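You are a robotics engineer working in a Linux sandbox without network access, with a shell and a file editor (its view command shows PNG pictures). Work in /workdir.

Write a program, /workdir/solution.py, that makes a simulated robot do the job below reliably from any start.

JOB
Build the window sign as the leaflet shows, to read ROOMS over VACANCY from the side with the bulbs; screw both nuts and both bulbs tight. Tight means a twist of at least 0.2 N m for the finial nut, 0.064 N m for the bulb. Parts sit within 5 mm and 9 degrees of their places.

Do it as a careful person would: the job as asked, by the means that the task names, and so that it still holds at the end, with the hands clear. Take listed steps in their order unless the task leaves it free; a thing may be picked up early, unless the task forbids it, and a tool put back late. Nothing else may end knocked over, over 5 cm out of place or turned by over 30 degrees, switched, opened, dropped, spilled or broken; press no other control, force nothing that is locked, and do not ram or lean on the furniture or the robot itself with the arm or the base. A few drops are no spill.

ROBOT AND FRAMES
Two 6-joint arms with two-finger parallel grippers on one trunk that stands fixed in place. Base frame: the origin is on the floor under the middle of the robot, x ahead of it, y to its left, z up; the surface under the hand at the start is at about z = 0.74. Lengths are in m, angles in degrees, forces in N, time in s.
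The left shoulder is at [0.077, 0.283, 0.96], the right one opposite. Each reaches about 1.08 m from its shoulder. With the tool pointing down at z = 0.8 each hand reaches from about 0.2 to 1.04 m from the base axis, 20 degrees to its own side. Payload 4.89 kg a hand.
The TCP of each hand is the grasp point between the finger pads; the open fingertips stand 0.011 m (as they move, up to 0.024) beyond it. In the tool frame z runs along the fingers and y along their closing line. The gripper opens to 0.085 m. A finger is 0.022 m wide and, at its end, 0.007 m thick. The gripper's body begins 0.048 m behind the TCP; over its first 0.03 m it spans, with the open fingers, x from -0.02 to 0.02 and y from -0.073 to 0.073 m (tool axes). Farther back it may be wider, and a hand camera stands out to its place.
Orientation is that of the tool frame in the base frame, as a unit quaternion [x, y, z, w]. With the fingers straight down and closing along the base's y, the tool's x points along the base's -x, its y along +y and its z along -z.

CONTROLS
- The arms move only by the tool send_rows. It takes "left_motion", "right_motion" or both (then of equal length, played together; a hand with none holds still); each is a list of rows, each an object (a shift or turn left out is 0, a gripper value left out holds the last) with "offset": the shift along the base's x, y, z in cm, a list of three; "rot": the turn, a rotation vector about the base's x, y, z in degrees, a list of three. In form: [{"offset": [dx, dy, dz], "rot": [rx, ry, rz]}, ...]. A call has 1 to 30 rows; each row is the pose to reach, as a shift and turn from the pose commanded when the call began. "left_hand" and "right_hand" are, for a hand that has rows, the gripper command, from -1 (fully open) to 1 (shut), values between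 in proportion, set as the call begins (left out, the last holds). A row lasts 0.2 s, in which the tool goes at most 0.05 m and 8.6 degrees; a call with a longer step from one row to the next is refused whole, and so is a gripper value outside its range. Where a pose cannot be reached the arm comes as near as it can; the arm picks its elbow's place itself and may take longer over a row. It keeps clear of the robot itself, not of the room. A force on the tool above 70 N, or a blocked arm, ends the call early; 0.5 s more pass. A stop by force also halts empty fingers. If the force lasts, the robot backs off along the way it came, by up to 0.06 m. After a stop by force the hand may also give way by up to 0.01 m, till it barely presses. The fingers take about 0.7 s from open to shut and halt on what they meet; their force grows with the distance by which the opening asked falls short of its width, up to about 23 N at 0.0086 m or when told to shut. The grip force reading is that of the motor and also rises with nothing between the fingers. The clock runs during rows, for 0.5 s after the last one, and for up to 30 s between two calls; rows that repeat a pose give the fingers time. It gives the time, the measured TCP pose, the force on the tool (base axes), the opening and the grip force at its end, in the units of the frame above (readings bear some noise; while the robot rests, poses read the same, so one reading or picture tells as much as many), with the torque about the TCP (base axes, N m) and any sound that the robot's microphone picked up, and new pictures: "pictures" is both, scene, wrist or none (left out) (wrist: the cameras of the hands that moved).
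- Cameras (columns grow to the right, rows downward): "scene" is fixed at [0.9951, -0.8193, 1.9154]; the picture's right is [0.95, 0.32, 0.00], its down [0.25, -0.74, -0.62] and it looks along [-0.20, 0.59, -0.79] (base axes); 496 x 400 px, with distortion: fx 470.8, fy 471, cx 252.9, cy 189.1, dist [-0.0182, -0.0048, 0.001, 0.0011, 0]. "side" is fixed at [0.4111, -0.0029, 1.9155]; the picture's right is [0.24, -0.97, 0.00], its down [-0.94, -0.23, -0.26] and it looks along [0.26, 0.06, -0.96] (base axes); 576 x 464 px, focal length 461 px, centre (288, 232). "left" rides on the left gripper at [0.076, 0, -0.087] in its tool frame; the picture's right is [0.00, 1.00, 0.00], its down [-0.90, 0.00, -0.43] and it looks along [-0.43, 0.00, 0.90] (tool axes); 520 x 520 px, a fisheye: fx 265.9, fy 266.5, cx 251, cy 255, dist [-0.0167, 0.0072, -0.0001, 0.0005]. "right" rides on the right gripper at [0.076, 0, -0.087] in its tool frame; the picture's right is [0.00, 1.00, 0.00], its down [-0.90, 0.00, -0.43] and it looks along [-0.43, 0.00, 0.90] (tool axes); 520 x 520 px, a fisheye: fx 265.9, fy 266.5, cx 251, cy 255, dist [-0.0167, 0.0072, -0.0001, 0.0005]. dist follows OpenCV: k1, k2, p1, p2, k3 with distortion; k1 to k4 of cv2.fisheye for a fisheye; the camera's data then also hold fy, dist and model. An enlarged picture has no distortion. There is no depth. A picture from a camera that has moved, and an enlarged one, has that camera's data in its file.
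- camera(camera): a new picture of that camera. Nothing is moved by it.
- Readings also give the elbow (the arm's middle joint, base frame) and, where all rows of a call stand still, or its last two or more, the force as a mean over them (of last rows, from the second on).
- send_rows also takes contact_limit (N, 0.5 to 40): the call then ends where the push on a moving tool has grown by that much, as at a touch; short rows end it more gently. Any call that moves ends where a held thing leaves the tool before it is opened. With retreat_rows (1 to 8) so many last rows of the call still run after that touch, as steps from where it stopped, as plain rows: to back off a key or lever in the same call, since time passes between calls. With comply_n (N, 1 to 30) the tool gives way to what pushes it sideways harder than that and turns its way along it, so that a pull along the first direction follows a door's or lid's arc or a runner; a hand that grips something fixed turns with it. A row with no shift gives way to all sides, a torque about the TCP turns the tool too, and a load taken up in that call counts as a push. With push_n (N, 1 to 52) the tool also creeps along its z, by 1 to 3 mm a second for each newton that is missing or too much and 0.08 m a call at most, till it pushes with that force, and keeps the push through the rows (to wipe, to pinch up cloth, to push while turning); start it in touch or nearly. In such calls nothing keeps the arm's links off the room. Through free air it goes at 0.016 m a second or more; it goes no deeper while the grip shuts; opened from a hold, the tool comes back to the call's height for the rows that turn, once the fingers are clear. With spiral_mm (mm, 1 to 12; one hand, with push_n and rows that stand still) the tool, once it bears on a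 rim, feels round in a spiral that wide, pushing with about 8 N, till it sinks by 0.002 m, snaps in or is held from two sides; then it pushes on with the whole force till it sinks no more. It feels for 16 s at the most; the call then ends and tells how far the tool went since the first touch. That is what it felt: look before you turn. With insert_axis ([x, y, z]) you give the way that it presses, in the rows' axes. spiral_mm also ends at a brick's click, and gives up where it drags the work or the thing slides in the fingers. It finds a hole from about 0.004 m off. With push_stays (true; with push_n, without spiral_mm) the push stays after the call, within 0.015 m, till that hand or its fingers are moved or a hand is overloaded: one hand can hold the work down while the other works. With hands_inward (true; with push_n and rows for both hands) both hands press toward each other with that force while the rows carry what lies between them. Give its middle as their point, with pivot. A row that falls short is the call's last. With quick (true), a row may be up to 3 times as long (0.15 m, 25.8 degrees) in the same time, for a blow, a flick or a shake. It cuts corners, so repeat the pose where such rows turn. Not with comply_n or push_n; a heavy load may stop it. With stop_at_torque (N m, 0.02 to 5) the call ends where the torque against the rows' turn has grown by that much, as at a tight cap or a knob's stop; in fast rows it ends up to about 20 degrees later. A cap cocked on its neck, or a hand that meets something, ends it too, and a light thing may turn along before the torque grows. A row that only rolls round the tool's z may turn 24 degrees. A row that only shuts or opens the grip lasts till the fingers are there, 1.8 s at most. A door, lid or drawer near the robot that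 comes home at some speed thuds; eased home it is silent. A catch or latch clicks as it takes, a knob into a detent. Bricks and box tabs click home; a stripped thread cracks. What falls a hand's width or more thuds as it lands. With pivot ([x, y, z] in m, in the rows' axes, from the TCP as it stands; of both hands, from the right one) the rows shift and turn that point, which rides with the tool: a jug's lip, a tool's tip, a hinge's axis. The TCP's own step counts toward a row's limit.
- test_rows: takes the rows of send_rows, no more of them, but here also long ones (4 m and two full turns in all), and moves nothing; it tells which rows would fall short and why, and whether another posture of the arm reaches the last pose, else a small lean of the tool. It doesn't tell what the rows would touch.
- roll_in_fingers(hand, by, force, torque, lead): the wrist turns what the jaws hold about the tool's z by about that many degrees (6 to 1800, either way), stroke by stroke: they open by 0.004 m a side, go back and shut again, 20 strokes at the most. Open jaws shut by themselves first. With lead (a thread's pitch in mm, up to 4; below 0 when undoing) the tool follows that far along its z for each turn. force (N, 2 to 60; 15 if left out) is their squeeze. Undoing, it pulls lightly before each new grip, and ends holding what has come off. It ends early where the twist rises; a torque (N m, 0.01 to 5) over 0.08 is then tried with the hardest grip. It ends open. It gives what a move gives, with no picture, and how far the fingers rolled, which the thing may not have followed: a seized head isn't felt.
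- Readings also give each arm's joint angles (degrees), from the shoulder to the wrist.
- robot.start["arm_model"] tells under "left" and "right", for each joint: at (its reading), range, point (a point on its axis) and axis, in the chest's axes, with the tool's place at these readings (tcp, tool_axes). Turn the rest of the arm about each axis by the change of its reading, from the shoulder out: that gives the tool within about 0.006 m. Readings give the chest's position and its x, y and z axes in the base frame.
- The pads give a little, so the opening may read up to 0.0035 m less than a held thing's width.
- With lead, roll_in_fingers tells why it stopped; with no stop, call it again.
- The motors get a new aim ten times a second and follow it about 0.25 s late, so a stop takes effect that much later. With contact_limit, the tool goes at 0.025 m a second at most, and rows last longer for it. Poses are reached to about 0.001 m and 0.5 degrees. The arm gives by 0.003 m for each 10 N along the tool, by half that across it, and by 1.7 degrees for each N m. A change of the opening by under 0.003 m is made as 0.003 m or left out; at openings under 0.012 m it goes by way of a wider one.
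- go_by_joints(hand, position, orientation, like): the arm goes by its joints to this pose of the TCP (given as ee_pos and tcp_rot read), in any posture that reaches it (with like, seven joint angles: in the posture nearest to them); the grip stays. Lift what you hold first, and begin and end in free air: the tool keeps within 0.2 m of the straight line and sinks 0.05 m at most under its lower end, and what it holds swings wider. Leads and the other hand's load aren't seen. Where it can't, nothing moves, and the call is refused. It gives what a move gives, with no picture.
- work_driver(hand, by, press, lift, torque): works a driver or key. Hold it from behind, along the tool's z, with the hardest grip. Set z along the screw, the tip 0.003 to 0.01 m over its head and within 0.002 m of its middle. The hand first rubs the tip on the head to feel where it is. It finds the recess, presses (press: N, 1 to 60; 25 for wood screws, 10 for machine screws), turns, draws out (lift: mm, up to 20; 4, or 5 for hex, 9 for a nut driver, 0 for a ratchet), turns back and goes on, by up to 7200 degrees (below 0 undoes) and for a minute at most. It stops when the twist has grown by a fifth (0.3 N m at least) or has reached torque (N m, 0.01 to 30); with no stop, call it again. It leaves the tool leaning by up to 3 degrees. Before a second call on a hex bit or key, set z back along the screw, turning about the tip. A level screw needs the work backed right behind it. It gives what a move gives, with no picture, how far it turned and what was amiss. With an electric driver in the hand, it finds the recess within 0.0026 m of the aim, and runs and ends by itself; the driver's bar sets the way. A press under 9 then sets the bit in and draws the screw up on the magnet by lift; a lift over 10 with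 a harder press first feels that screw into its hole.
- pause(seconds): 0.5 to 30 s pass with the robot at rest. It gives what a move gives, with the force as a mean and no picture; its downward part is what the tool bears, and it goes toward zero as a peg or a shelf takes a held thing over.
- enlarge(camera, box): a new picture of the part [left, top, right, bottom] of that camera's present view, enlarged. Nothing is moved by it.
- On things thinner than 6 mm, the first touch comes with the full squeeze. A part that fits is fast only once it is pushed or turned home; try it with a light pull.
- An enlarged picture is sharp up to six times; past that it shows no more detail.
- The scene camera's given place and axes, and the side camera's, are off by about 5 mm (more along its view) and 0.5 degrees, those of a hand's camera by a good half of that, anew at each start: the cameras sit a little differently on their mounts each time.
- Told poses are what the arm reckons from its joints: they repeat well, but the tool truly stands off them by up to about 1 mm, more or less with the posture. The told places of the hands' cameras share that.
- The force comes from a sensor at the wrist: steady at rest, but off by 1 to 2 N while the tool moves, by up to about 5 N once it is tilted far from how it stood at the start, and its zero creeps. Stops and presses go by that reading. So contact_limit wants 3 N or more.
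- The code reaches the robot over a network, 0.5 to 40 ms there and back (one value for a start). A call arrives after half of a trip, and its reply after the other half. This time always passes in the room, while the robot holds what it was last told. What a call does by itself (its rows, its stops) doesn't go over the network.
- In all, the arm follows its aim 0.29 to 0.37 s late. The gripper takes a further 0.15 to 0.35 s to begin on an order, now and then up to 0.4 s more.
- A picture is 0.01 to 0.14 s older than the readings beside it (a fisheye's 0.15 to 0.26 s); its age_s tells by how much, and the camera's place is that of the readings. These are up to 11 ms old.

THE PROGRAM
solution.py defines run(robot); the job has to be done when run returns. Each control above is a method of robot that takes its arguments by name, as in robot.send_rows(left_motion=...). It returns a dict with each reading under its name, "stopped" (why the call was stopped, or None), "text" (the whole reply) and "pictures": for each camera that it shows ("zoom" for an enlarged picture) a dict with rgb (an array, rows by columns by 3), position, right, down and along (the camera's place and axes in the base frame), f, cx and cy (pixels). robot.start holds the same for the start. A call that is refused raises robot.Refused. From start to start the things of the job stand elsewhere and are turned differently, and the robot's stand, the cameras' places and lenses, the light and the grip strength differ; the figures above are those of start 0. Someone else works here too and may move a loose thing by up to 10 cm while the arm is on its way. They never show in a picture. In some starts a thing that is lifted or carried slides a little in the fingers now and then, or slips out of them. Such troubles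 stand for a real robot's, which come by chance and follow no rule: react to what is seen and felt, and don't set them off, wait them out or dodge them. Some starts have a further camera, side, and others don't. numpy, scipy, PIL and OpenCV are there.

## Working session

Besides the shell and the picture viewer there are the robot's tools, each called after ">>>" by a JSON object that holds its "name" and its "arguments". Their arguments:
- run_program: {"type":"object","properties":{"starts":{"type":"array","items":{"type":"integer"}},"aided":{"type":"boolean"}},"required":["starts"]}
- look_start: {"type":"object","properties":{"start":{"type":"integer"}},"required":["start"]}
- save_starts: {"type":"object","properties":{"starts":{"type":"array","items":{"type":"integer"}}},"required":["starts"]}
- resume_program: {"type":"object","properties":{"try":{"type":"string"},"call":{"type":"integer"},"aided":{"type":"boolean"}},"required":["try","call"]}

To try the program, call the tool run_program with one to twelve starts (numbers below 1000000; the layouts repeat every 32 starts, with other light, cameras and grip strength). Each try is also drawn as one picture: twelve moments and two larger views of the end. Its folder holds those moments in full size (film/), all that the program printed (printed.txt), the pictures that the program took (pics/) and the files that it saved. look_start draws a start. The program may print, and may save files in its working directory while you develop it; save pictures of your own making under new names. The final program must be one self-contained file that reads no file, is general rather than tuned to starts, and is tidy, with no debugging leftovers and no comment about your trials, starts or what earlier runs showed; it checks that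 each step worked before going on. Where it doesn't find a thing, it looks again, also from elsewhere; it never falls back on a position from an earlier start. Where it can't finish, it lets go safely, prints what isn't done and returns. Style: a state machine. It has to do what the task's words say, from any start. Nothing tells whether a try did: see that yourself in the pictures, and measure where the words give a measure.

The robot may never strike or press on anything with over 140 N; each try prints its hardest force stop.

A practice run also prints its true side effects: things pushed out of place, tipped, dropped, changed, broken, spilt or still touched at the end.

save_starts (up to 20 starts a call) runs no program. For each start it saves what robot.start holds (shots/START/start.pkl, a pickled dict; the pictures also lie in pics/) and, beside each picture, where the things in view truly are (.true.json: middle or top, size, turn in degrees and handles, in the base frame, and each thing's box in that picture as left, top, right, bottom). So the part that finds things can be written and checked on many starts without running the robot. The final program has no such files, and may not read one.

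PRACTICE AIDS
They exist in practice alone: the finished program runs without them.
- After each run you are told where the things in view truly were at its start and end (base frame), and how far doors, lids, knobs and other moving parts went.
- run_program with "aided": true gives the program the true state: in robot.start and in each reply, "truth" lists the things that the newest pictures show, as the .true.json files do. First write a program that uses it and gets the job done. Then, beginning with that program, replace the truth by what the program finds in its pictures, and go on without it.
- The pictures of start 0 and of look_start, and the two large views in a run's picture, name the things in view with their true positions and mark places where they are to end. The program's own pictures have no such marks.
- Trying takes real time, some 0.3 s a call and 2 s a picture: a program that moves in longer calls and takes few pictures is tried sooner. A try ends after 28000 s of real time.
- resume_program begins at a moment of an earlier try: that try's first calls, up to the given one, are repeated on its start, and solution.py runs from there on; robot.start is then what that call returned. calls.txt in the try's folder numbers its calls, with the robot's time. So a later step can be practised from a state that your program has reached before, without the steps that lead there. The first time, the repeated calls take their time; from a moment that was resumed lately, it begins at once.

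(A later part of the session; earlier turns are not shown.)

View /tmp/a.png

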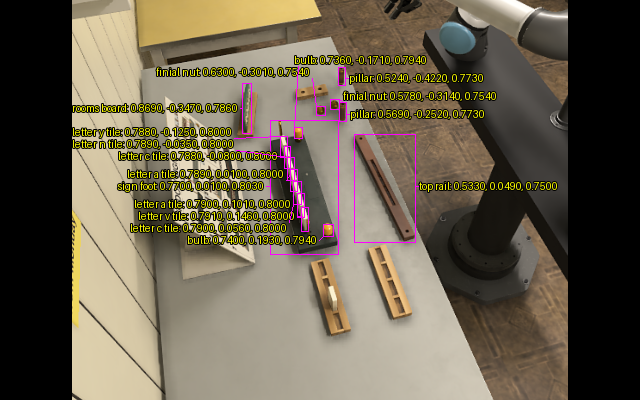

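```bash
cd /workdir && ls && wc -l src/*.py && tail -n 60 runs/021_start33/log.txt | cut -c1-220
```

```text
build.py
dev
dv.py
ed.py
pics
runs
sheet.py
shots
sm.py
solution.py
src
start0
tr.py
zp.py
zs.py
   145 src/a_geometry.py
   243 src/b_shapes.py
   248 src/c_fit.py
   251 src/d_search.py
   133 src/e_motion.py
    92 src/f_space.py
   131 src/g_plan.py
   785 src/h_job.py
  2028 total
  regard [0 -0.02 -0.03] [0 -0.04 -0.01] 0.98 0.98 32.10
  sight foot [0.06 0.02 0.01] 0.01 0.78
  peck 1 [0.35 0.75 -38.88] [-0.04 0.2 0.07]
  lowered 25.31 [-1.46 -1.2] [0.65 0.21 0.27] [0.7 -1.1 1.2] [0.45 -0.01 0.01] the force 
  lowered 9.71 [0.54 -0.5] [-0.08 0.12 -0.22] [0.3 -0.9 1.3] [0.35 0.03 0.06]  the force
  lowered 9.71 [0.34 -0.31] [-0.32 0.03 0.03] [-2.1 -2.3 -1.4] [0.33 0.12 0.08] the force 
  lowered 1.21 [-0.06 0.29] [-1.37 -0.06 -0.05] [-0.2 -0.2 1] [-0.36 -0.01 0.06] None
  regard [-0.15 0.03 -0.73] [-0 0.77 0.02] 0.90 0.90 32.10
  height 4.24
INJECT (0,0.80)
@549 p157 t1185 r372 deliver rail 
@549 p157 t1185 r372 approach rail 
  vantage [120 200 80]
  regard [0.01 -0.01 0.14] [-0 0.61 -0.01] 0.98 0.98 32.10
  sight foot [0.22 -0.15 -0.06] 0.00 0.75
@553 p159 t1191 r376 insert rail 
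  regard [0.03 0 0.22] [0.01 0.31 -0.05] 0.98 0.98 32.10
  square -0.30
  square 0.19
  square 0.19
  square -0.14
  square -0.14
  square 0.02
  regard [0.01 -0.02 0.11] [0.01 0.19 -0.01] 0.98 0.98 32.10
  sight foot [-0.15 -0.03 -0.07] -0.03 0.77
  peck 0 [-1.43 -0.35 -39.31] [-0.2 -0.09 0.16]
  lowered 0.22 [1.05 0.89] [-0.28 -0.1 -0.06] [0.2 0.2 -0.7] [0.04 0 0.01] None
  regard [-0 -0.01 -0.07] [0.02 0.06 0.03] 0.93 0.93 32.10
  height 0.07
INJECT (0,-0.80)
@570 p162 t1214 r389 deliver rail 
@570 p162 t1214 r389 approach rail 
  vantage [120 200 80]
  regard [0.05 0.06 0.25] [-0 0.16 -0.02] 0.97 0.97 32.10
  sight foot [-0.36 -0.15 -0.04] 0.01 0.73
@574 p164 t1219 r393 insert rail 
  regard [-0.01 -0.01 0.03] [0 0.01 -0.02] 0.97 0.97 32.10
  square 0.07
  regard [-0 -0.01 0.01] [0.01 -0.01 0] 0.97 0.97 32.10
  sight foot [0.05 0 -0.02] 0.02 0.78
  peck 0 [-0.65 -1.77 -39.19] [-0.29 -0.28 0.19]
  lowered 19.78 [0.8 1.22] [0.05 -0.31 0.08] [0.3 0.4 -0.3] [0.23 0 -0.02]  the force
  lowered 19.78 [0.8 1.32] [-0.03 0.09 0.07] [-1.2 1.9 0.1] [0.45 0.09 0.06] the force 
  lowered 19.68 [0.4 1.32] [0.05 -0.15 -0.01] [-0.1 0.4 0.1] [0.09 -0.02 0.01] the force 
  lowered 19.68 [0.6 1.32] [-0.03 -0.24 -0.01] [0.7 3.5 -0.7] [0.02 0 0] the force 
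  lowered 19.68 [0.5 1.32] [0.13 0.09 -0.1] [1.2 3.6 -0.2] [0.03 0.07 0] the force 
  lowered 19.68 [0.5 1.32] [0.13 0.09 -0.1] [0.5 0.3 -0.8] [0.1 0.05 0.01] the force 
  lowered 19.58 [0.1 1.22] [0.13 -0.24 -0.09] [3.4 0.5 -2.8] [0.1 -0.04 -0.01] the force 
  lowered 19.58 [0.3 1.22] [0.13 0.09 -0.1] [0.7 2.6 -0.2] [0.24 -0.06 -0.01] the force 
  lowered 19.68 [0.2 1.22] [0.13 -0.07 -0.09] [0.6 0.3 -2.8] [0.06 -0.07 -0.05] the force 
  lowered 19.68 [0.2 1.32] [0.05 -0.15 -0.01] [0.1 3.4 -0.4] [0.06 -0.07 -0.02] the force 
  lowered 19.68 [0.2 1.22] [0.05 -0.15 -0.01] [0.7 3.5 -2.7] [0.03 -0.06 -0.02] the force 
  regard [-0.01 -0.01 -0.09] [0.01 -0.03 0.02] 0.98 0.98 32.10
  height 20.03
@601 p167 t1252 r418 deliver rail 
@601 p167 t1252 r418 approach rail 
  vantage [80 200 40]
!! approach: the hand fell short
@602 p167 t1255 r420 recover rail 
!! halted
```

```bash
cd /workdir && cat src/h_job.py
```

```text
# ---------------------------------------------------------------- the job

WORD, SPARE_LETTER = 'VACANCY', 'O'
STOCK = {'foot': 1, 'leaflet': 1, 'board': 1, 'stand': 1, 'rail': 1, 'rack': 2, 'holder': 1,
         'tile': 8, 'pillar': 2, 'nut': 2, 'bulb': 2}
NEEDED = {'foot': 1, 'leaflet': 1, 'board': 1, 'rail': 1, 'tile': 7, 'pillar': 2, 'nut': 2, 'bulb': 2}
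RAIL_BOTTOM = FOOT_TOP + PILLAR_HEIGHT

# Above its final place: where a part first meets its seat, and where it comes to rest before any screwing.
ENTRY = {'bulb': 13.0, 'tile': 9.3, 'pillar': 98.0, 'rail': 32.0, 'nut': 12.0, 'board': 10.0}
LOOSE = {'bulb': 8.0, 'nut': 7.3}
Thread = collections.namedtuple('Thread', 'pitch torque tips width')
THREADS = {'bulb': Thread(2.5, 0.13, 24.0, 25.0), 'nut': Thread(1.25, 0.32, 3.0, 26.9)}

# Patches of one arm's half of the table and the directions from which they are surveyed.
SURVEY = [((640, 480), (-0.4, 0)), ((900, 480), (-0.5, 0)), ((900, 150), (-0.5, 0)), ((640, 150), (-0.3, 0)),
          ((610, 150), (0.3, 0.3)), ((900, 150), (0, 0.3)), ((900, 480), (0, -0.3)), ((610, 480), (0.3, -0.3))]

# Sideways offsets of whole attempts at a seat, and of the nudges within one; along the pads and across them.
ATTEMPTS = [(0, 0), (0, 0), (2, 0), (-2, 0), (0, 1.6), (0, -1.6)]
NUDGES = [(0, 0.7), (0, -0.7), (0.7, 0), (-0.7, 0), (0.7, 1.1), (-0.7, -1.1), (-0.7, 1.1), (0.7, -1.1), (1.4, 0), (-1.4, 0)]


class GiveUp(Exception):
    """The job cannot be finished."""


class Seat:
    """A place on the foot for a part; the foot's x is the reader's right and its -y the side with the bulbs."""

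    def __init__(self, kind, at, letter=None):
        self.kind, self.pose, self.letter = kind, frame(at), letter
        self.part, self.done = None, False

    def __str__(self):
        side = ('left ', '', 'right ')[int(np.sign(self.pose[0, 3])) + 1]
        return f'tile {self.letter}' if self.letter else side + self.kind


def leaflet_steps():
    ends = (-END, END)
    return [[Seat('bulb', (x, SOCKET_Y, FOOT_TOP + 1)) for x in ends],
            [Seat('tile', (POCKET_PITCH * (k - 3), POST_Y, FOOT_TOP), letter) for k, letter in enumerate(WORD)],
            [Seat('pillar', (x, POST_Y, FOOT_TOP)) for x in ends],
            [Seat('rail', (0, POST_Y, RAIL_BOTTOM))],
            [Seat('nut', (x, POST_Y, RAIL_BOTTOM + RAIL_HEIGHT)) for x in ends],
            [Seat('board', (0, POST_Y, RAIL_BOTTOM + RAIL_HEIGHT - ENTRY['board']))]]


class Bench:
    """The two arms and what is known of the things before them."""

    def __init__(self, robot):
        readings = dict(robot.start)
        self.arms = [Arm(robot, name, readings) for name in ('left', 'right')]
        self.arms[0].other, self.arms[1].other = self.arms[::-1]
        self.arm, self.things, self.table = self.arms[0], [], None

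    def all(self, kind):
        return [thing for thing in self.things if thing.kind == kind]

    @property
    def foot(self):
        return self.all('foot')[0]

    def short(self):
        return [kind for kind, count in NEEDED.items() if len(self.all(kind)) < count]

    def but(self, *left_out):
        """The things that stand or lie, apart from these."""
        left_out += tuple(arm.load for arm in self.arms)
        return [thing for thing in self.things if thing not in left_out]

    def cover(self, thing):
        """The solids that may hide a thing."""
        return solids_of(self.but(thing)).near(thing.middle, thing.shape.radius + 250)

    def space(self):
        return Space(self.but(), ABOVE_LOOSE_THINGS if self.all('leaflet') else TABLE + 270)

    def shift_foot(self, pose):
        change = pose @ inverse(self.foot.pose)
        for thing in self.things:
            if thing.kind == 'foot' or thing.seat:
                thing.pose = change @ thing.pose

    # Moving

    def go(self, arm, goal, **options):
        """Move straight; anything that stops the arm is a setback."""
        stopped = arm.move(goal, **options)
        if stopped:
            raise Setback(stopped)

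    def travel(self, arm, goal, width=None, within=5.0):
        way = self.space().route(arm, goal)
        if way is None:
            raise Setback('there is no free way for the hand')
        stopped = arm.follow(way + [goal] * 2, width)
        if stopped or length(arm.pose[:3, 3] - goal[:3, 3]) > within:
            raise Setback(stopped or 'the hand fell short')

    def park(self, arm):
        if length(arm.aim[:3, 3] - arm.rest[:3, 3]) > 20:
            self.travel(arm, arm.rest)

    def use(self, arm):
        self.arm = arm
        if not arm.other.load:
            self.park(arm.other)

    # Looking

    def look(self, arm, points, margin=6.0):
        """A picture from where the hand is; its load, and the other hand if that has one, hide part of the view."""
        view = arm.look(points, margin)
        if arm.load:
            view.hand = Solids.join([view.hand, arm.load.shape.solids.grown(1.5).moved(view.tool @ arm.grasp)])
        if arm.other.load:
            view.hand = Solids.join([view.hand, hand_solids(round(arm.other.width)).grown(3).moved(arm.other.pose)])
        return view

    def watch(self, points, toward, distance, margin=6.0, arms=None):
        """A picture of the points from as near to a direction as an arm can come, or None."""
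        points, space = np.reshape(points, (-1, 3)), self.space()
        options = [(cost + 10 * (arm is not self.arm) + 30 * bool(arm.load), arm, pose) for arm in arms or self.arms
                   for cost, pose in space.viewpoints(arm, points, toward, distance)]
        for _, arm, pose in sorted(options, key=lambda option: option[0]):
            if space.route(arm, pose) is not None:
                self.use(arm)
                self.travel(arm, pose, within=np.inf)
                return self.look(arm, points, margin)
        return None

    def views(self, points, towards, distance, margin=6.0, arms=None):
        views = [self.watch(points, toward, distance, margin, arms) for toward in towards]
        return [view for view in views if view]

    def survey(self, turned):
        """Pictures of the whole table, from directions that are turned by so much from the usual ones."""
        return [view for arm in self.arms for (x, y), toward in SURVEY for view in self.views(
            (x, y * arm.side, TABLE), [turn(turned * Z) @ np.r_[toward, 1] * (1, arm.side, 1)], 450, 225, [arm])]

    def calibrate(self, arm, views):
        """Find the camera's place on the hand from pictures of the foot with the wrist turned all round."""
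        end = max(carry(self.foot.pose, [(-END, 0, 50), (END, 0, 50)]), key=lambda point: point[1] * arm.side)
        views, space = [view for view in views if view.lens is arm.lens], self.space()
        self.use(arm)
        for yaw in (0, 85, -85, 170):
            poses = (arm.watching(end, distance, yaw * arm.side, slant)
                     for slant in (22, 8, -8, -22) for distance in (320, 400))
            pose = next((pose for pose in poses if space.room(arm, pose, arm.body, space.floor) > 20
                         and space.route(arm, pose) is not None), None)
            if pose is not None:
                self.travel(arm, pose)
                views.append(arm.look(end, 90))
        self.foot.pose = fit_mount(self.foot.pose, arm.lens, views, None)
        dbg('  mount', arm.name, arm.lens.mount[:3, 3] - CAMERA[:3, 3], turn_of(arm.lens.mount @ inverse(CAMERA)), len(views), self.foot.pose[:3, 3], heading(self.foot.pose[:, 0]), match(self.foot.shape, self.foot.pose, views))

    def restock(self, views, low, high, kinds=STOCK):
        """Look between two corners for whatever is not accounted for."""
        for rests, kind in itertools.product((LAID_OUT, FALLEN), kinds):
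            missing, corners = STOCK[kind] - len(self.all(kind)), (low, high)
            if kind == 'stand' and self.all('board'):
                corners = self.all('board')[0].middle[:2] + np.array([[-25], [25]])
            if missing and kind in rests:
                self.things += find(kind, missing, views, self.but(), rests[kind], *corners)

    def review(self, centre, thorough=False):
        """Look over a neighbourhood and find again what is no longer where it was; gives the pictures."""
        centre = np.r_[centre[:2], TABLE + 20]
        views = self.views(centre, [(-0.2, 0, 1)], 430, 200)
        near = [thing for thing in self.but() if not thing.seat and thing.solids.distance(centre[None])[0] < 200]
        if not thorough and not any(is_gone(thing, views, self.cover(thing)) for thing in near):
            return views
        views += self.views(centre, [(-0.4, 0.5, 1), (-0.4, -0.5, 1), (0.45, 0, 1)], 430, 200)
        gone = [thing for thing in near if is_gone(thing, views, self.cover(thing))]
        dbg('  gone', [(thing.kind, thing.middle.round()) for thing in gone])
        low, high = np.maximum(centre[:2] - 300, self.table[0]), np.minimum(centre[:2] + 300, self.table[1])
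        if self.foot in gone:
            known = [thing for thing in self.but(*gone) if not thing.seat]
            middle = self.foot.middle[:2]
            for foot in find('foot', 1, views, known, LAID_OUT['foot'], middle - 130, middle + 130):
                self.shift_foot(foot.pose)
        self.things = [thing for thing in self.things if thing not in gone or thing.kind in ('foot', 'leaflet')]
        self.restock(views, low, high)
        return views

    def vantage(self, arm, tool, base):
        """The nearest pose, turned like the tool, from which the camera sees an end of the foot or rail; with that end."""
        space, skin = self.space(), base.shape.skin[base.shape.skin_normals[:, 2] > 0.9]
        ends = [carry(base.pose, skin[side * skin[:, 0] > 165] + Z) for side in (-1, 1)]
        cover, hand = self.cover(base), Solids(np.delete(arm.body.rows, len(hand_solids(0).rows) - 1, 0)).grown(4)
        span, best = np.arange(-200, 201, 40), (-np.inf, None, None)
        for shift in sorted(grid(span, span, (40, 80, 130, 180)), key=length):
            pose, merit = shifted(tool, shift), -length(shift) / 600
            camera = pose @ CAMERA
            if merit + 0.7 < best[0]:
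                break
            for end in ends:
                seen = angle(end - camera[:3, 3], camera[:3, 2]) < 35
                seen[seen] = ~Solids.join([cover, hand.moved(pose)]).hide(end[seen], camera[:3, 3])
                if merit + min(seen.mean(), 0.7) > best[0] and space.room(arm, pose, arm.body, space.floor - 15) > 15:
                    best = merit + min(seen.mean(), 0.7), pose, end
        if best[1] is None:
            raise Setback(f'the hand cannot look at the {base.kind}')
        return best[1:]

    def sight(self, base, views):
        """Fit the foot, or the rail on it, afresh to close pictures; from a single one it is looked for more widely."""
        shape, others, give = base.shape, self.cover(base), (2, 2, 0.5, 0.02, 0.02, 0.3)
        guess = scan(shape, base.pose, views, others, level_shifts(6, 0.75), [0 * Z]) if len(views) == 1 else base.pose
        pose, agreement = fit(shape, guess, views, others, give, (1.5, 1, 0.7, 0.5))
        dbg('  sight', base.kind, carry(pose, shape.middle) - base.middle, turn_of(pose @ inverse(base.pose))[2], agreement)
        dbg_view('sight', views[-1], shape, pose, others)  # dev
        if agreement < 0.35:
            raise Setback(f'the {base.kind} is not where it was')
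        if base.kind == 'foot':
            self.shift_foot(pose)
        base.pose = pose

    def regard(self, arm, points=np.zeros((0, 3)), pivot=0.7):
        """A picture of the load and of the points, from which the load's place in the fingers is taken."""
        load, shape = arm.load, arm.load.shape
        if arm.width < self.least_width(arm):
            raise Setback(f'the {load.kind} has left the fingers')
        view = arm.look(np.vstack([carry(arm.pose @ arm.grasp, shape.hull), points]))
        load.pose, axes = view.tool @ arm.grasp, view.tool[:3, :3]
        others, reaches = self.cover(load), (2.2, 1.5, 1, 0.7, 0.5)
        pose, agreement = fit(shape, load.pose, [view], others, (1, 0.7, 1, 0.3, pivot, 0.3), reaches, axes)
        first = agreement  # dev
        if agreement < 0.8:
            span, turns = np.arange(-16, 16.1, 0.8), pivot * np.arange(-30, 31, 2.5)
            slid = scan(shape, load.pose, [view], others, grid(span, [0], span) @ axes.T, np.outer(turns, axes[:, 1]))
            other = fit(shape, slid, [view], others, (4, 0.7, 4, 0.5, 5 * pivot, 0.5), reaches[1:], axes)
            if other[1] > agreement + 0.08:
                pose, agreement = other
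        shift, tilt = carry(pose, shape.middle) - load.middle, turn_of(pose @ inverse(load.pose))
        dbg('  regard', shift @ axes, tilt @ axes, first, agreement, arm.width)
        dbg_view('regard', view, shape, pose, others)  # dev
        arm.slid |= length(shift) > 2.5 or length(tilt) > 1.5 or agreement < 0.6
        if agreement < 0.25:
            raise Setback(f'the {load.kind} cannot be made out in the fingers')
        arm.grasp, load.pose = inverse(view.tool) @ pose, pose
        view.hand = Solids.join([view.hand, shape.solids.grown(1.5).moved(pose)])
        return view

    def glance(self, arm):
        """Take the tilt of a load that has slid from a picture of the other hand, which sees it from the side."""
        load, shape, axes = arm.load, arm.load.shape, arm.pose[:3, :3]
        side = axes[:, 1] * np.sign(axes[:, 1] @ (arm.other.shoulder - load.middle))
        view = self.watch(load.hull, side + 0.4 * Z, 280 + shape.radius, 25, [arm.other])
        self.use(arm)
        if view:
            span, others = np.arange(-9, 9.1, 1.0), self.cover(load)
            guess = scan(shape, load.pose, [view], others, grid(span, [0], span) @ axes.T,
                         np.outer(np.arange(-20, 21, 1.5), axes[:, 1]))
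            pose, agreement = fit(shape, guess, [view], others, (3, 1, 3, 0.1, 4, 0.1), (2, 1.2, 0.7, 0.5), axes)
            dbg('  glance', (carry(pose, shape.middle) - load.middle) @ axes, turn_of(pose @ inverse(load.pose)) @ axes, agreement, angle(view.eye - load.middle, side), angle(pose[:3, 2], Z), tru(load))
            dbg_view('glance', view, shape, pose, others)  # dev
            if agreement > 0.55:
                arm.grasp = inverse(arm.pose) @ shifted(pose, -(carry(pose, shape.middle) - load.middle) @ axes[:, 1] * axes[:, 1])
                self.regard(arm, pivot=0.1)
        arm.slid = False

    @staticmethod
    def least_width(arm):
        """An opening below which the fingers no longer hold their load."""
        return 0.5 * min(width for _, _, width, _ in PINCHES[arm.load.kind])


class Job(Bench):
    """The state machine: each state is a method that gives the next state, or None at the end."""

    def __init__(self, robot):
        super().__init__(robot)
        self.steps = leaflet_steps()
        self.part, self.seat, self.move, self.goal, self.sightings = None, None, None, None, []
< truncated lines 279-500 >
...  """Look once more from just above the part, then close the fingers on it."""
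        part, arm, grip = self.part, self.move.arm, self.move.grip
        part.pose = min(twins(part.kind, part.pose), key=lambda pose: length(turn_of(pose @ inverse(self.move.start))))
        self.use(arm)
        self.travel(arm, shifted(part.pose @ grip.tool, HOVER * Z), grip.width + FINGER_ROOM)
        self.refit(part, self.sightings + [arm.look(part.hull)])
        tool = part.pose @ grip.tool
        self.go(arm, shifted(tool, 0.6 * HOVER * Z))
        self.go(arm, tool, rest=1, contact_limit=8)
        arm.grip(0)
        dbg('  shut', arm.width, arm.pose[:3, 3] - tool[:3, 3], arm.reading('force'), arm.reading('grasp_force'))
        if not grip.width - 4 < arm.width < grip.width + 2.5:
            arm.grip(grip.width + FINGER_ROOM)
            raise Setback(f'the fingers missed the {part.kind}')
        if part.kind == 'foot':
            return self.slide
        arm.load, arm.grasp, arm.slid, self.attempts = part, inverse(grip.tool), False, 0
        if part.hull[:, 2].min() < TABLE + 10 and np.abs(part.pose[2, :3]).max() > 0.995:
            part.home = part.pose
        self.go(arm, shifted(tool, 20 * Z), step=7)
        self.go(arm, shifted(tool, HOVER * Z), rest=2)
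        self.regard(arm)
        self.goal = self.move.goal
        return self.deliver

    def slide(self):
        arm, foot = self.move.arm, self.foot
        before = arm.pose
        stopped = arm.move(shifted(arm.aim, (self.move.goal[:3, 3] - foot.pose[:3, 3]) * (1, 1, 0)), step=5, rest=2, contact_limit=30)
        arm.grip(self.move.grip.width + FINGER_ROOM)
        self.shift_foot(shifted(foot.pose, (arm.pose[:3, 3] - before[:3, 3]) * (1, 1, 0)))
        self.go(arm, shifted(arm.aim, HOVER * Z))
        views = self.views(foot.hull, [(-0.4, 0.4, 1), (-0.4, -0.4, 1)], 430)
        moved, quality = confirm('foot', foot.pose, views, self.but(foot))
        dbg('  slid', moved.pose[:3, 3] - foot.pose[:3, 3], heading(moved.pose[:, 0]), quality, stopped)
        if stopped or quality < 0.35:
            raise Setback(stopped or 'the foot did not follow the hand')
        self.shift_foot(moved.pose)
        return self.choose

    def deliver(self):
        """Choose where the part goes as it now lies in the fingers: into its seat or, failing that, to a clear spot."""
        arm = next(arm for arm in self.arms if arm.load)
        part, space = arm.load, self.space()
        held = [Grip(inverse(arm.grasp), self.move.grip.width, 0)]
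        self.use(arm)
        if self.seat:
            cost, goal = Holds(arm, part.kind, self.seat_pose(self.seat), held, space, ENTRY[part.kind] + 20).best(0)
            if cost < np.inf:
                self.goal = inverse(self.base(self.seat).pose) @ goal
                return self.approach
            self.seat = self.goal = None
        spots = (pose for rest in FALLEN[part.kind][::3] for pose in free_poses(rest, part.kind, space, self.table, part.middle))
        for pose in itertools.chain([pose for pose in (self.goal, part.home) if pose is not None], spots):
            cost, goal = Holds(arm, part.kind, pose, held, space).best(0)
            if cost < np.inf and not overlaps(Thing(part.kind, pose), self.but()):
                self.goal = goal
                return self.set_down
        raise GiveUp(f'there is nowhere to put the {part.kind}')

    def release(self, arm, rise=HOVER):
        part = arm.load
        part.pose, arm.load = arm.pose @ arm.grasp, None
        arm.grip(self.move.grip.width + FINGER_ROOM - 2)
        self.go(arm, shifted(arm.aim, 20 * Z), step=10)
        self.go(arm, shifted(arm.aim, (rise - 20) * Z), rest=2)

    def set_down(self):
        arm, part = self.arm, self.part
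        self.travel(arm, shifted(self.goal @ inverse(arm.grasp), HOVER * Z))
        self.regard(arm)
        tool = self.goal @ inverse(arm.grasp)
        self.go(arm, shifted(tool, 12 * Z))
        arm.move(shifted(tool, -1 * Z), step=2, contact_limit=3)
        self.release(arm)
        part.pose, part.setbacks = self.goal, part.setbacks - 0.5
        self.review(part.middle)
        return self.choose

    def over_seat(self, height):
        """The tool pose that holds the part so high over where it first meets its seat."""
        lift = height + ENTRY[self.seat.kind] - LOOSE.get(self.seat.kind, 0)
        return shifted(self.base(self.seat).pose @ self.goal @ inverse(self.arm.grasp), lift * Z)

    def approach(self):
        """Find the seat afresh with the hand turned as it will be there, and the part's place in the fingers."""
        arm, base = self.arm, self.base(self.seat)
        pose, end = self.vantage(arm, self.over_seat(0), base)
        dbg('  vantage', pose[:3, 3] - self.over_seat(0)[:3, 3])
        self.travel(arm, pose)
        self.regard(arm)
        if arm.slid and self.part.kind in ('tile', 'board'):
            self.glance(arm)
        self.sightings = [self.look(arm, end, 45)]
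        self.sight(base, self.sightings)
        self.travel(arm, self.over_seat(20))
        return self.insert

    def insert(self):
        """Line the part up with its seat by sight, and lower it in gently."""
        arm, part, base = self.arm, self.part, self.base(self.seat)
        self.regard(arm)
        self.square(arm, self.over_seat(8), 0.11 if part.shape.radius > 150 else 0.3 if part.shape.radius > 60 else 1.0)
        arm.slid = arm.slid and part.kind in ('tile', 'board')
        view = self.regard(arm, part.pose[:3, 3] + grid((-35, 35), (-35, 35), (-15,)))
        if arm.slid:
            return self.deliver
        self.sight(base, self.sightings + [view])
        along = unit(np.cross(arm.aim[:3, 1], Z))
        axes, entry = np.array([along, np.cross(Z, along)]), ENTRY[part.kind] - LOOSE.get(part.kind, 0)
        way = (base.pose @ self.goal)[:3, 3] - part.pose[:3, 3] + ATTEMPTS[self.attempts] @ axes
        way[:2] += INJECT if 'INJECT' in globals() else 0  # dev
        dbg('  peck', self.attempts, way, turn_of(part.pose @ inverse(base.pose @ self.goal)))
        self.lower(arm, shifted(arm.aim, way + 0.3 * Z), entry, axes)
        self.regard(arm)
        underside = part.shape.hull[part.shape.hull[:, 2] < 2]
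        height = (carry(part.pose, underside) - carry(base.pose @ self.goal, underside))[:, 2].max()
        dbg('  height', height)
        if height < 2 + 0.02 * part.shape.radius:
            self.release(arm)
            return self.inspect
        self.go(arm, shifted(arm.aim, (entry + 20 - min(height, entry) / 2) * Z), step=5)
        self.attempts, arm.slid = self.attempts + 1, True
        if self.attempts == len(ATTEMPTS):
            self.seat = self.goal = None
            raise Setback(f'the {part.kind} does not go into its seat')
        return self.deliver

    def square(self, arm, tool, within):
        """Come to a pose, anew until the hand's yaw is within so much of it."""
        aim = tool
        for attempt in range(12):
            self.go(arm, aim, rest=3)
            error = turn_of(arm.pose @ inverse(tool))[2]
            dbg('  square', error)
            if abs(error) < within:
                break
            aim = nudged(aim, np.r_[0, 0, 0, -0.4 * error * Z], aim[:3, 3])
            self.go(arm, nudged(aim, np.r_[4 * Z, 1.5 * Z], aim[:3, 3]))

    def lower(self, arm, bottom, entry, axes):
        """Lower the load as far as it will go; where it catches, feel round for the way on."""
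        self.go(arm, shifted(bottom, (entry + 2.5) * Z), rest=1)
        nudges, lowest, target = iter(NUDGES), np.inf, bottom
        while True:
            stopped = arm.move(target, step=2 if entry < 40 else 4, rest=2, contact_limit=6)
            left = arm.pose[2, 3] - bottom[2, 3]
            dbg('  lowered', left, (arm.pose[:3, 3] - bottom[:3, 3])[:2], turn_of(arm.pose @ inverse(bottom)), arm.reading('force'), arm.reading('moment'), stopped and stopped[30:40])
            if left < lowest - 1.5:
                nudges, lowest, bottom = iter(NUDGES), left, target
            nudge = next(nudges, None)
            if left < 1.5 or nudge is None or arm.width < self.least_width(arm):
                return
            target = shifted(bottom, nudge @ axes)
            arm.follow([shifted(arm.aim, 1.2 * Z), shifted(target, (left + 1.2) * Z)])

    def gauge(self, seat, part, views):
        """The part's pose from pictures of its seat, or None, and its height over its final place if it sits true."""
        shape, others = part.shape, self.cover(part)
        final = shifted(self.seat_pose(seat), -LOOSE.get(seat.kind, 0) * Z)
        guess = scan(shape, final, views, others, grid([0], [0], np.arange(-1, ENTRY[seat.kind] + 3, 0.7)), [0 * Z])
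        pose, agreement = fit(shape, guess, views, others, (1, 1, 3, 3, 3, 1), (2.5, 1.5, 1, 0.7, 0.5))
        if agreement < 0.6:
            pose, agreement = max((pose, agreement), tumble(shape, pose, views, others), key=lambda option: option[1])
        off = carry(inverse(final) @ pose, shape.hull) - shape.hull
        dbg('  gauge', str(seat), off.mean(0), turn_of(inverse(final) @ pose), agreement)
        dbg_view('gauge', views[-1], shape, pose, others)  # dev
        if agreement < 0.5:
            return None, np.inf
        true = length(off.mean(0)[:2]) < 4 and angle(pose[:3, 2], Z) < 6 and np.ptp(off[:, 2]) < 5
        return pose, off[:, 2].mean() if true else np.inf

    def examine_seat(self, seat, part):
        """Gauge a seat from where the hand is and from the front; in doubt, from further sides too."""
        hull, front = carry(self.seat_pose(seat), part.shape.hull), self.foot.pose[:3, 1]
        views = [self.look(self.arm, hull, 25)]
        for bearing in (20, -50, 80):
            toward = Z + 0.8 * turn(bearing * Z) @ front * np.sign(-front[0])
            views += self.views(hull, [toward], 230 + part.shape.radius, 30, [self.arm] if bearing == 20 else None)
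            pose, height = self.gauge(seat, part, views)
            if height < np.inf and len(views) > 1:
                break
        return pose, height

    def lose(self, part, pose):
        """Note that a part is not in its seat, but at a pose or, with None, nobody knows where."""
        if part.seat:
            part.seat.part, part.seat.done, part.seat = None, False, None
        if pose is None:
            self.things.remove(part)
        else:
            part.pose = pose

    def inspect(self):
        """See that the part that was let go sits in its seat."""
        part, seat = self.part, self.seat
        pose, height = self.examine_seat(seat, part)
        if height > LOOSE.get(seat.kind, 0) + 3:
            self.lose(part, pose)
            raise Setback(f'the {seat} does not sit')
        part.pose, part.seat, seat.part, seat.done = pose, seat, part, seat.kind not in THREADS
        return self.choose

    def tighten(self):
        """Screw the part in the seat down until it is tight."""
        seat, part, thread = self.seat, self.seat.part, THREADS[self.seat.kind]
        self.part = part
        station = self.station(seat, self.foot.pose)
        for things in (self.but(part), self.but(part, *self.movable())):
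            yaws, arm = max(((turning_room(arm, station, thread.width, Space(things)), arm) for arm in self.arms),
                            key=lambda option: (len(option[0]), station[1] * option[1].side))
            if len(yaws) >= 8:
                break
        sweep = [open_hand(thread.width).moved(frame(station, tool_rotation(yaw))) for yaw in yaws]
        if len(yaws) < 6 or Space(self.but(part)).gap(Solids.join(sweep), frame()) < 3:
            state = self.clear_away(sweep)
            if not state:
                raise Setback(f'there is no room to turn the {seat}')
            return state
        self.use(arm)
        self.travel(arm, frame(station + HOVER * Z, tool_rotation(yaws[0])), thread.width + FINGER_ROOM)
        middle = part.middle
        self.refit(part, [arm.look(part.hull, 12)])
        part.pose, shift = shifted(part.pose, middle - part.middle), (part.middle - middle) * (1, 1, 0)
        self.shift_foot(shifted(self.foot.pose, shift))
        start = frame(self.station(seat, self.foot.pose), tool_rotation(yaws[0]))
        self.go(arm, start, rest=1, contact_limit=8)
        stroke, rolled, reply = yaws[0] - yaws[-1] - 30, 0.0, {'stopped': None}
        dbg('  screw', arm.name, yaws[0], yaws[-1])
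        while not reply['stopped'] and rolled < 360 * (LOOSE[seat.kind] / thread.pitch + 2.5):
            reply = arm.call('roll_in_fingers', hand=arm.name, by=stroke, force=15, torque=thread.torque, lead=thread.pitch)
            arm.aim, rolled = arm.pose, rolled + max(reply['fingers rolled'], 20)
            if reply['stopped']: dbg('  rolled', rolled, reply['fingers rolled'], reply['stopped'], arm.width, arm.pose[:3, 3] - start[:3, 3], yaw_and_lean(arm.pose))
            self.go(arm, start, width=thread.width + FINGER_ROOM)
        self.go(arm, shifted(start, HOVER * Z), step=15, rest=2)
        pose, height = self.examine_seat(seat, part)
        if height > 3 or 'torque asked' not in (reply['stopped'] or ''):
            raise Setback(f'the {seat} is not tight yet')
        part.pose, seat.done = pose, True
        return self.choose

    def recover(self):
        """Get the hand clear, and look afresh at the place where it went wrong."""
        arm = self.arm.other if self.arm.other.load else self.arm
        arm.aim, place = arm.pose, arm.pose[:3, 3]
        if self.part:
            self.part.setbacks += 1
        if arm.load and arm.width < self.least_width(arm):
            self.things.remove(arm.load)
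            arm.load = None
        elif not arm.load and self.part:
            place = self.part.middle
        if not arm.load and arm.width < 20:
            arm.grip(30)
        if not self.calibrated:
            return self.take_stock
        self.review(place, thorough=True)
        return self.deliver if arm.load else self.choose

    def check_sign(self):
        """Look over the finished sign, then take the hands away."""
        for arm in self.arms:
            self.park(arm)
        return None

    def stop(self):
        """Put down what is held, and take the hands away."""
        for arm in self.arms:
            try:
                if arm.load:
                    self.seat = self.goal = None
                    self.deliver()()
                self.park(arm)
            except (Setback, GiveUp) as trouble:
                print(f'The {arm.name} hand stays where it is: {trouble}')


def run(robot):
    job = Job(robot)
    try:
        job.run(job.take_stock)
    except (GiveUp, robot.Refused) as reason:
        print(f'Stopping: {reason}')
        job.stop()
    undone = [str(seat) for seat in job.seats if not seat.done]
    print('Not done: ' + ', '.join(undone) if undone else 'The sign is built.')
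```

```bash
cd /workdir && sed -n 275,505p src/h_job.py
```

```text
    def __init__(self, robot):
        super().__init__(robot)
        self.steps = leaflet_steps()
        self.part, self.seat, self.move, self.goal, self.sightings = None, None, None, None, []
        self.surveys, self.attempts, self.setbacks, self.calibrated = 0, 0, 0, False

    def run(self, state):
        while state:
            try:
                dbg_state(self, state)
                state = state()
            except Setback as setback:
                print(f'{state.__name__}: {setback}')
                self.setbacks += 1
                if self.setbacks > 25:
                    raise GiveUp('too many attempts failed') from setback
                state = self.recover

    @property
    def seats(self):
        return [seat for step in self.steps for seat in step]

    def seat_pose(self, seat):
        """Where a part comes to rest in the seat, before any screwing."""
        if seat.kind == 'board':
            return self.all('rail')[0].pose @ frame((0, 0, RAIL_HEIGHT - ENTRY['board']))
        return shifted(self.foot.pose @ seat.pose, LOOSE.get(seat.kind, 0) * Z)

    def base(self, seat):
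        return self.all('rail')[0] if seat.kind == 'board' else self.foot

    def station(self, seat, foot):
        """Where the TCP is while it screws the seat's part down."""
        thread = THREADS[seat.kind]
        return carry(foot, seat.pose[:3, 3] + (thread.tips + tip_reach(thread.width)) * Z)

    def open_seats(self, part):
        return [seat for seat in self.seats if seat.kind == part.kind and not seat.part and seat.letter == part.letter]

    # Planning

    def ways(self, kind, start, goals, things):
        """The cheapest move of a thing from a pose into one of the seats, with that seat."""
        space, options = Space(things), []
        for arm in self.arms:
            taking = Holds(arm, kind, start, grips(kind), space)
            for seat in goals:
                leaving = Holds(arm, kind, self.seat_pose(seat), grips(kind), space, ENTRY[kind] + 20)
                options.append((best_move(taking, leaving), seat))
        return min((option for option in options if option[0]), key=lambda option: option[0].cost, default=(None, None))

    def way_aside(self, part, seats=(), reserved=(), rests=None):
        """A move of the part to a clear spot from which, if seats are given, it can go into one of them."""
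        things, options = self.but(part), grips(part.kind)
        space, clear = Space(things), Space(things + list(reserved))
        taking = [Holds(arm, part.kind, part.pose, options, space) for arm in self.arms]
        seating = [Holds(arm, part.kind, self.seat_pose(seat), options, space, ENTRY[part.kind] + 20)
                   for arm in self.arms for seat in seats]
        found = []
        for rest in rests or [resting(part.kind, 92 * X if part.kind == 'bulb' else 0 * X)]:
            for pose in free_poses(rest, part.kind, clear, self.table, part.middle):
                there = {arm: Holds(arm, part.kind, pose, options, space) for arm in self.arms}
                first = cheapest(best_move(holds, there[holds.arm]) for holds in taking)
                second = first and cheapest(best_move(there[holds.arm], holds) for holds in seating)
                if second or first and not seats:
                    found.append(first._replace(cost=first.cost + (second.cost if second else 0)))
                if len(found) >= 8:
                    break
        return cheapest(found)

    def clear_away(self, bodies, keep=()):
        """Plan to take a loose part out of the room that these solids need; gives the next state or None."""
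        body = Solids.join(bodies)
        reserved = [Thing('pillar', frame((x, y, TABLE))) for x, y, z in body.corners if z < ABOVE_LOOSE_THINGS + 20]
        for part in self.movable(*keep):
            if body.distance(part.hull).min() < HAND_ROOM + 6:
                self.move = self.way_aside(part, reserved=reserved)
                if self.move:
                    self.part, self.seat, self.sightings = part, None, self.close_look(part)
                    return self.pick
        return None

    def movable(self, *kept):
        """The loose parts of the sign; a tile that stands in a rack is left alone."""
        return [thing for thing in self.but(*kept) if thing.kind in ENTRY and not thing.seat and not self.is_racked(thing)]

    def is_racked(self, thing):
        racks = solids_of(self.all('rack'))
        return thing.kind == 'tile' and abs(thing.pose[2, 2]) > 0.95 and racks.distance(thing.hull).min() < -4

    def letters_left(self, tile):
        """The letters that a tile can bear, given those that were read on the others."""
        read = collections.Counter(other.letter for other in self.all('tile') if other is not tile)
        return set(collections.Counter(WORD) - read) | {SPARE_LETTER, tile.letter or SPARE_LETTER}

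    def close_look(self, part, views=()):
        """Fit a loose part to a close picture and read it; gives all the pictures of it."""
        views, flat = list(views), part.kind in ('tile', 'board')
        for side in (-1, 1) if flat else (0,):
            toward = Z + (0.8 * side * part.pose[:3, 1] * (1, 1, 0) if flat else (-0.35, 0.2, 0))
            views += self.views(part.hull, [toward], 230 + part.shape.radius)
            self.refit(part, views)
            if part.kind == 'tile':
                letter = read_tile(part, views, self.cover(part), self.letters_left(part))
                part.letter = letter or part.letter
                if letter:
                    break
            elif part.kind == 'board' and read_board(part, views, self.cover(part)):
                break
        return views

    def refit(self, part, views):
        """Fit a loose part to all its pictures, and then to the newest alone."""
        others, standing = self.cover(part), abs(part.pose[2, 2]) > 0.999
        pose, _ = fit(part.shape, part.pose, views, others, (9, 9, 0.5, 0.02, 0.02, 9) if standing else (9, 9, 2, 3, 3, 9))
        pose, agreement = fit(part.shape, pose, views[-1:], others, (2, 2, 0.2, 0.02, 0.02, 1), (2, 1.2, 0.7, 0.5))
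        dbg_view('refit', views[-1], part.shape, pose, others)  # dev
        dbg('  refit', part.kind, part.middle, carry(pose, part.shape.middle) - part.middle, turn_of(pose @ inverse(part.pose)), agreement, tru(Thing(part.kind, pose)))
        if agreement < 0.35:
            raise Setback(f'the {part.kind} is not where it was')
        part.pose = pose

    # States

    def take_stock(self):
        """Survey the table until everything that is needed has been found."""
        if self.surveys == 4:
            raise GiveUp('not found: ' + ', '.join(self.short()))
        views = self.survey(70 * self.surveys)
        self.surveys += 1
        if self.table is None:
            for arm in self.arms:
                arm.lens.learn_cast([view for view in views if view.lens is arm.lens])
            self.table = table_top(views)
        self.restock(views, *self.table, ('foot', 'leaflet'))
        if not self.all('foot'):
            return self.take_stock
        if not self.calibrated:
            for arm in self.arms[::-1]:
                self.calibrate(arm, views)
            self.calibrated = True
        self.restock(views, *self.table)
        for tile in self.all('tile'):
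            if not tile.seat and not tile.letter:
                read_tile(tile, views, self.cover(tile), LETTERS)
        return self.choose

    def choose(self):
        """Take up the first step of the leaflet that is not done."""
        if self.short():
            return self.take_stock
        waiting = next(([seat for seat in step if not seat.done] for step in self.steps
                        if not all(seat.done for seat in step)), None)
        if not waiting:
            return self.check_sign
        if not self.within_reach(self.foot.pose, 16):
            return self.draw_foot
        self.seat = next((seat for seat in waiting if seat.part), None)
        if self.seat:
            return self.tighten
        parts = [part for part in self.all(waiting[0].kind) if not part.seat and (not part.letter or self.open_seats(part))]
        if not parts:
            raise GiveUp(f'no part is left for the {waiting[0]}')
        self.part = min(parts, key=lambda part: (part.setbacks + 2.5 * self.is_racked(part), part.middle[0]))
        return self.examine

    def within_reach(self, foot, bend):
        """Whether an upright hand comes to every thread of a foot at this pose, with the elbow still so bent."""
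        tools = [frame(self.station(seat, foot) + HOVER * Z, tool_rotation(0)) for seat in self.seats if seat.kind in THREADS]
        return all(any((arm.solve(tool) or [0])[0] > bend for arm in self.arms) for tool in tools)

    def draw_foot(self):
        """Slide the foot toward the robot by as little as brings its threads within reach."""
        foot, loose = self.foot, self.movable()
        riding = [thing for thing in self.things if thing.seat]
        fixed, others = Space(self.but(foot, *loose, *riding)), Space(self.but(foot, *riding))
        options = []
        for shift in grid(np.arange(-120, 1, 5), np.arange(-90, 91, 10), [0]):
            if self.within_reach(shifted(foot.pose, shift), 22):
                path = Solids.join([Solids(foot.solids.rows[:1]).moved(frame(share * shift)) for share in (0.3, 0.65, 1)])
                if path.distance(fixed.points).min() > 8:
                    blockers = sum(path.distance(part.hull).min() < HAND_ROOM + 6 for part in loose)
                    options.append((length(shift) + 40 * blockers, shift, path))
        for _, shift, path in sorted(options, key=lambda option: option[0]):
            move = cheapest(best_move(*(Holds(arm, 'foot', pose, grips('foot'), others)
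                                        for pose in (foot.pose, shifted(foot.pose, shift)))) for arm in self.arms)
            if move:
                dbg('  shift', shift, move.arm.name)
                self.part, self.seat, self.move = foot, None, move
                self.sightings = self.review(foot.middle)
                return self.clear_away([path]) or self.pick
        raise GiveUp('the foot cannot be brought within reach')

    def examine(self):
        """Look at the chosen part and its neighbours."""
        views = self.review(self.part.middle)
        if self.part not in self.things:
            return self.choose
        self.sightings = self.close_look(self.part, views)
        return self.plan

    def plan(self):
        """Find a way into a seat: straight, by way of a clear spot, or after moving what is in the way."""
        part = self.part
        seats = self.open_seats(part)
        if part.letter and not seats:
            return self.choose
        self.move, self.seat = self.ways(part.kind, part.pose, seats, self.but(part))
        if not self.move:
            self.move = self.way_aside(part, seats)
        if self.move:
            dbg('  plan', self.move.arm.name, str(self.seat), self.move.cost, 'pick', yaw_and_lean(self.move.start @ self.move.grip.tool), 'place', self.move.goal[:3, 3], yaw_and_lean(self.move.goal @ self.move.grip.tool), carry(self.move.grip.tool, tip_reach(self.move.grip.width) * Z))
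            return self.pick
        move, _ = self.ways(part.kind, part.pose, seats, self.but(part, *self.movable()))
        if move:
            state = self.clear_away([open_hand(move.grip.width).moved(pose @ move.grip.tool)
                                     for pose in (move.start, move.goal)], [part])
            if state:
                return state
        self.move = self.way_aside(part, rests=FALLEN[part.kind][::3])
        if not self.move:
            raise Setback(f'the {part.kind} cannot be reached')
        return self.pick

    def pick(self):
        """Look once more from just above the part, then close the fingers on it."""
        part, arm, grip = self.part, self.move.arm, self.move.grip
        part.pose = min(twins(part.kind, part.pose), key=lambda pose: length(turn_of(pose @ inverse(self.move.start))))
        self.use(arm)
        self.travel(arm, shifted(part.pose @ grip.tool, HOVER * Z), grip.width + FINGER_ROOM)
        self.refit(part, self.sightings + [arm.look(part.hull)])
```

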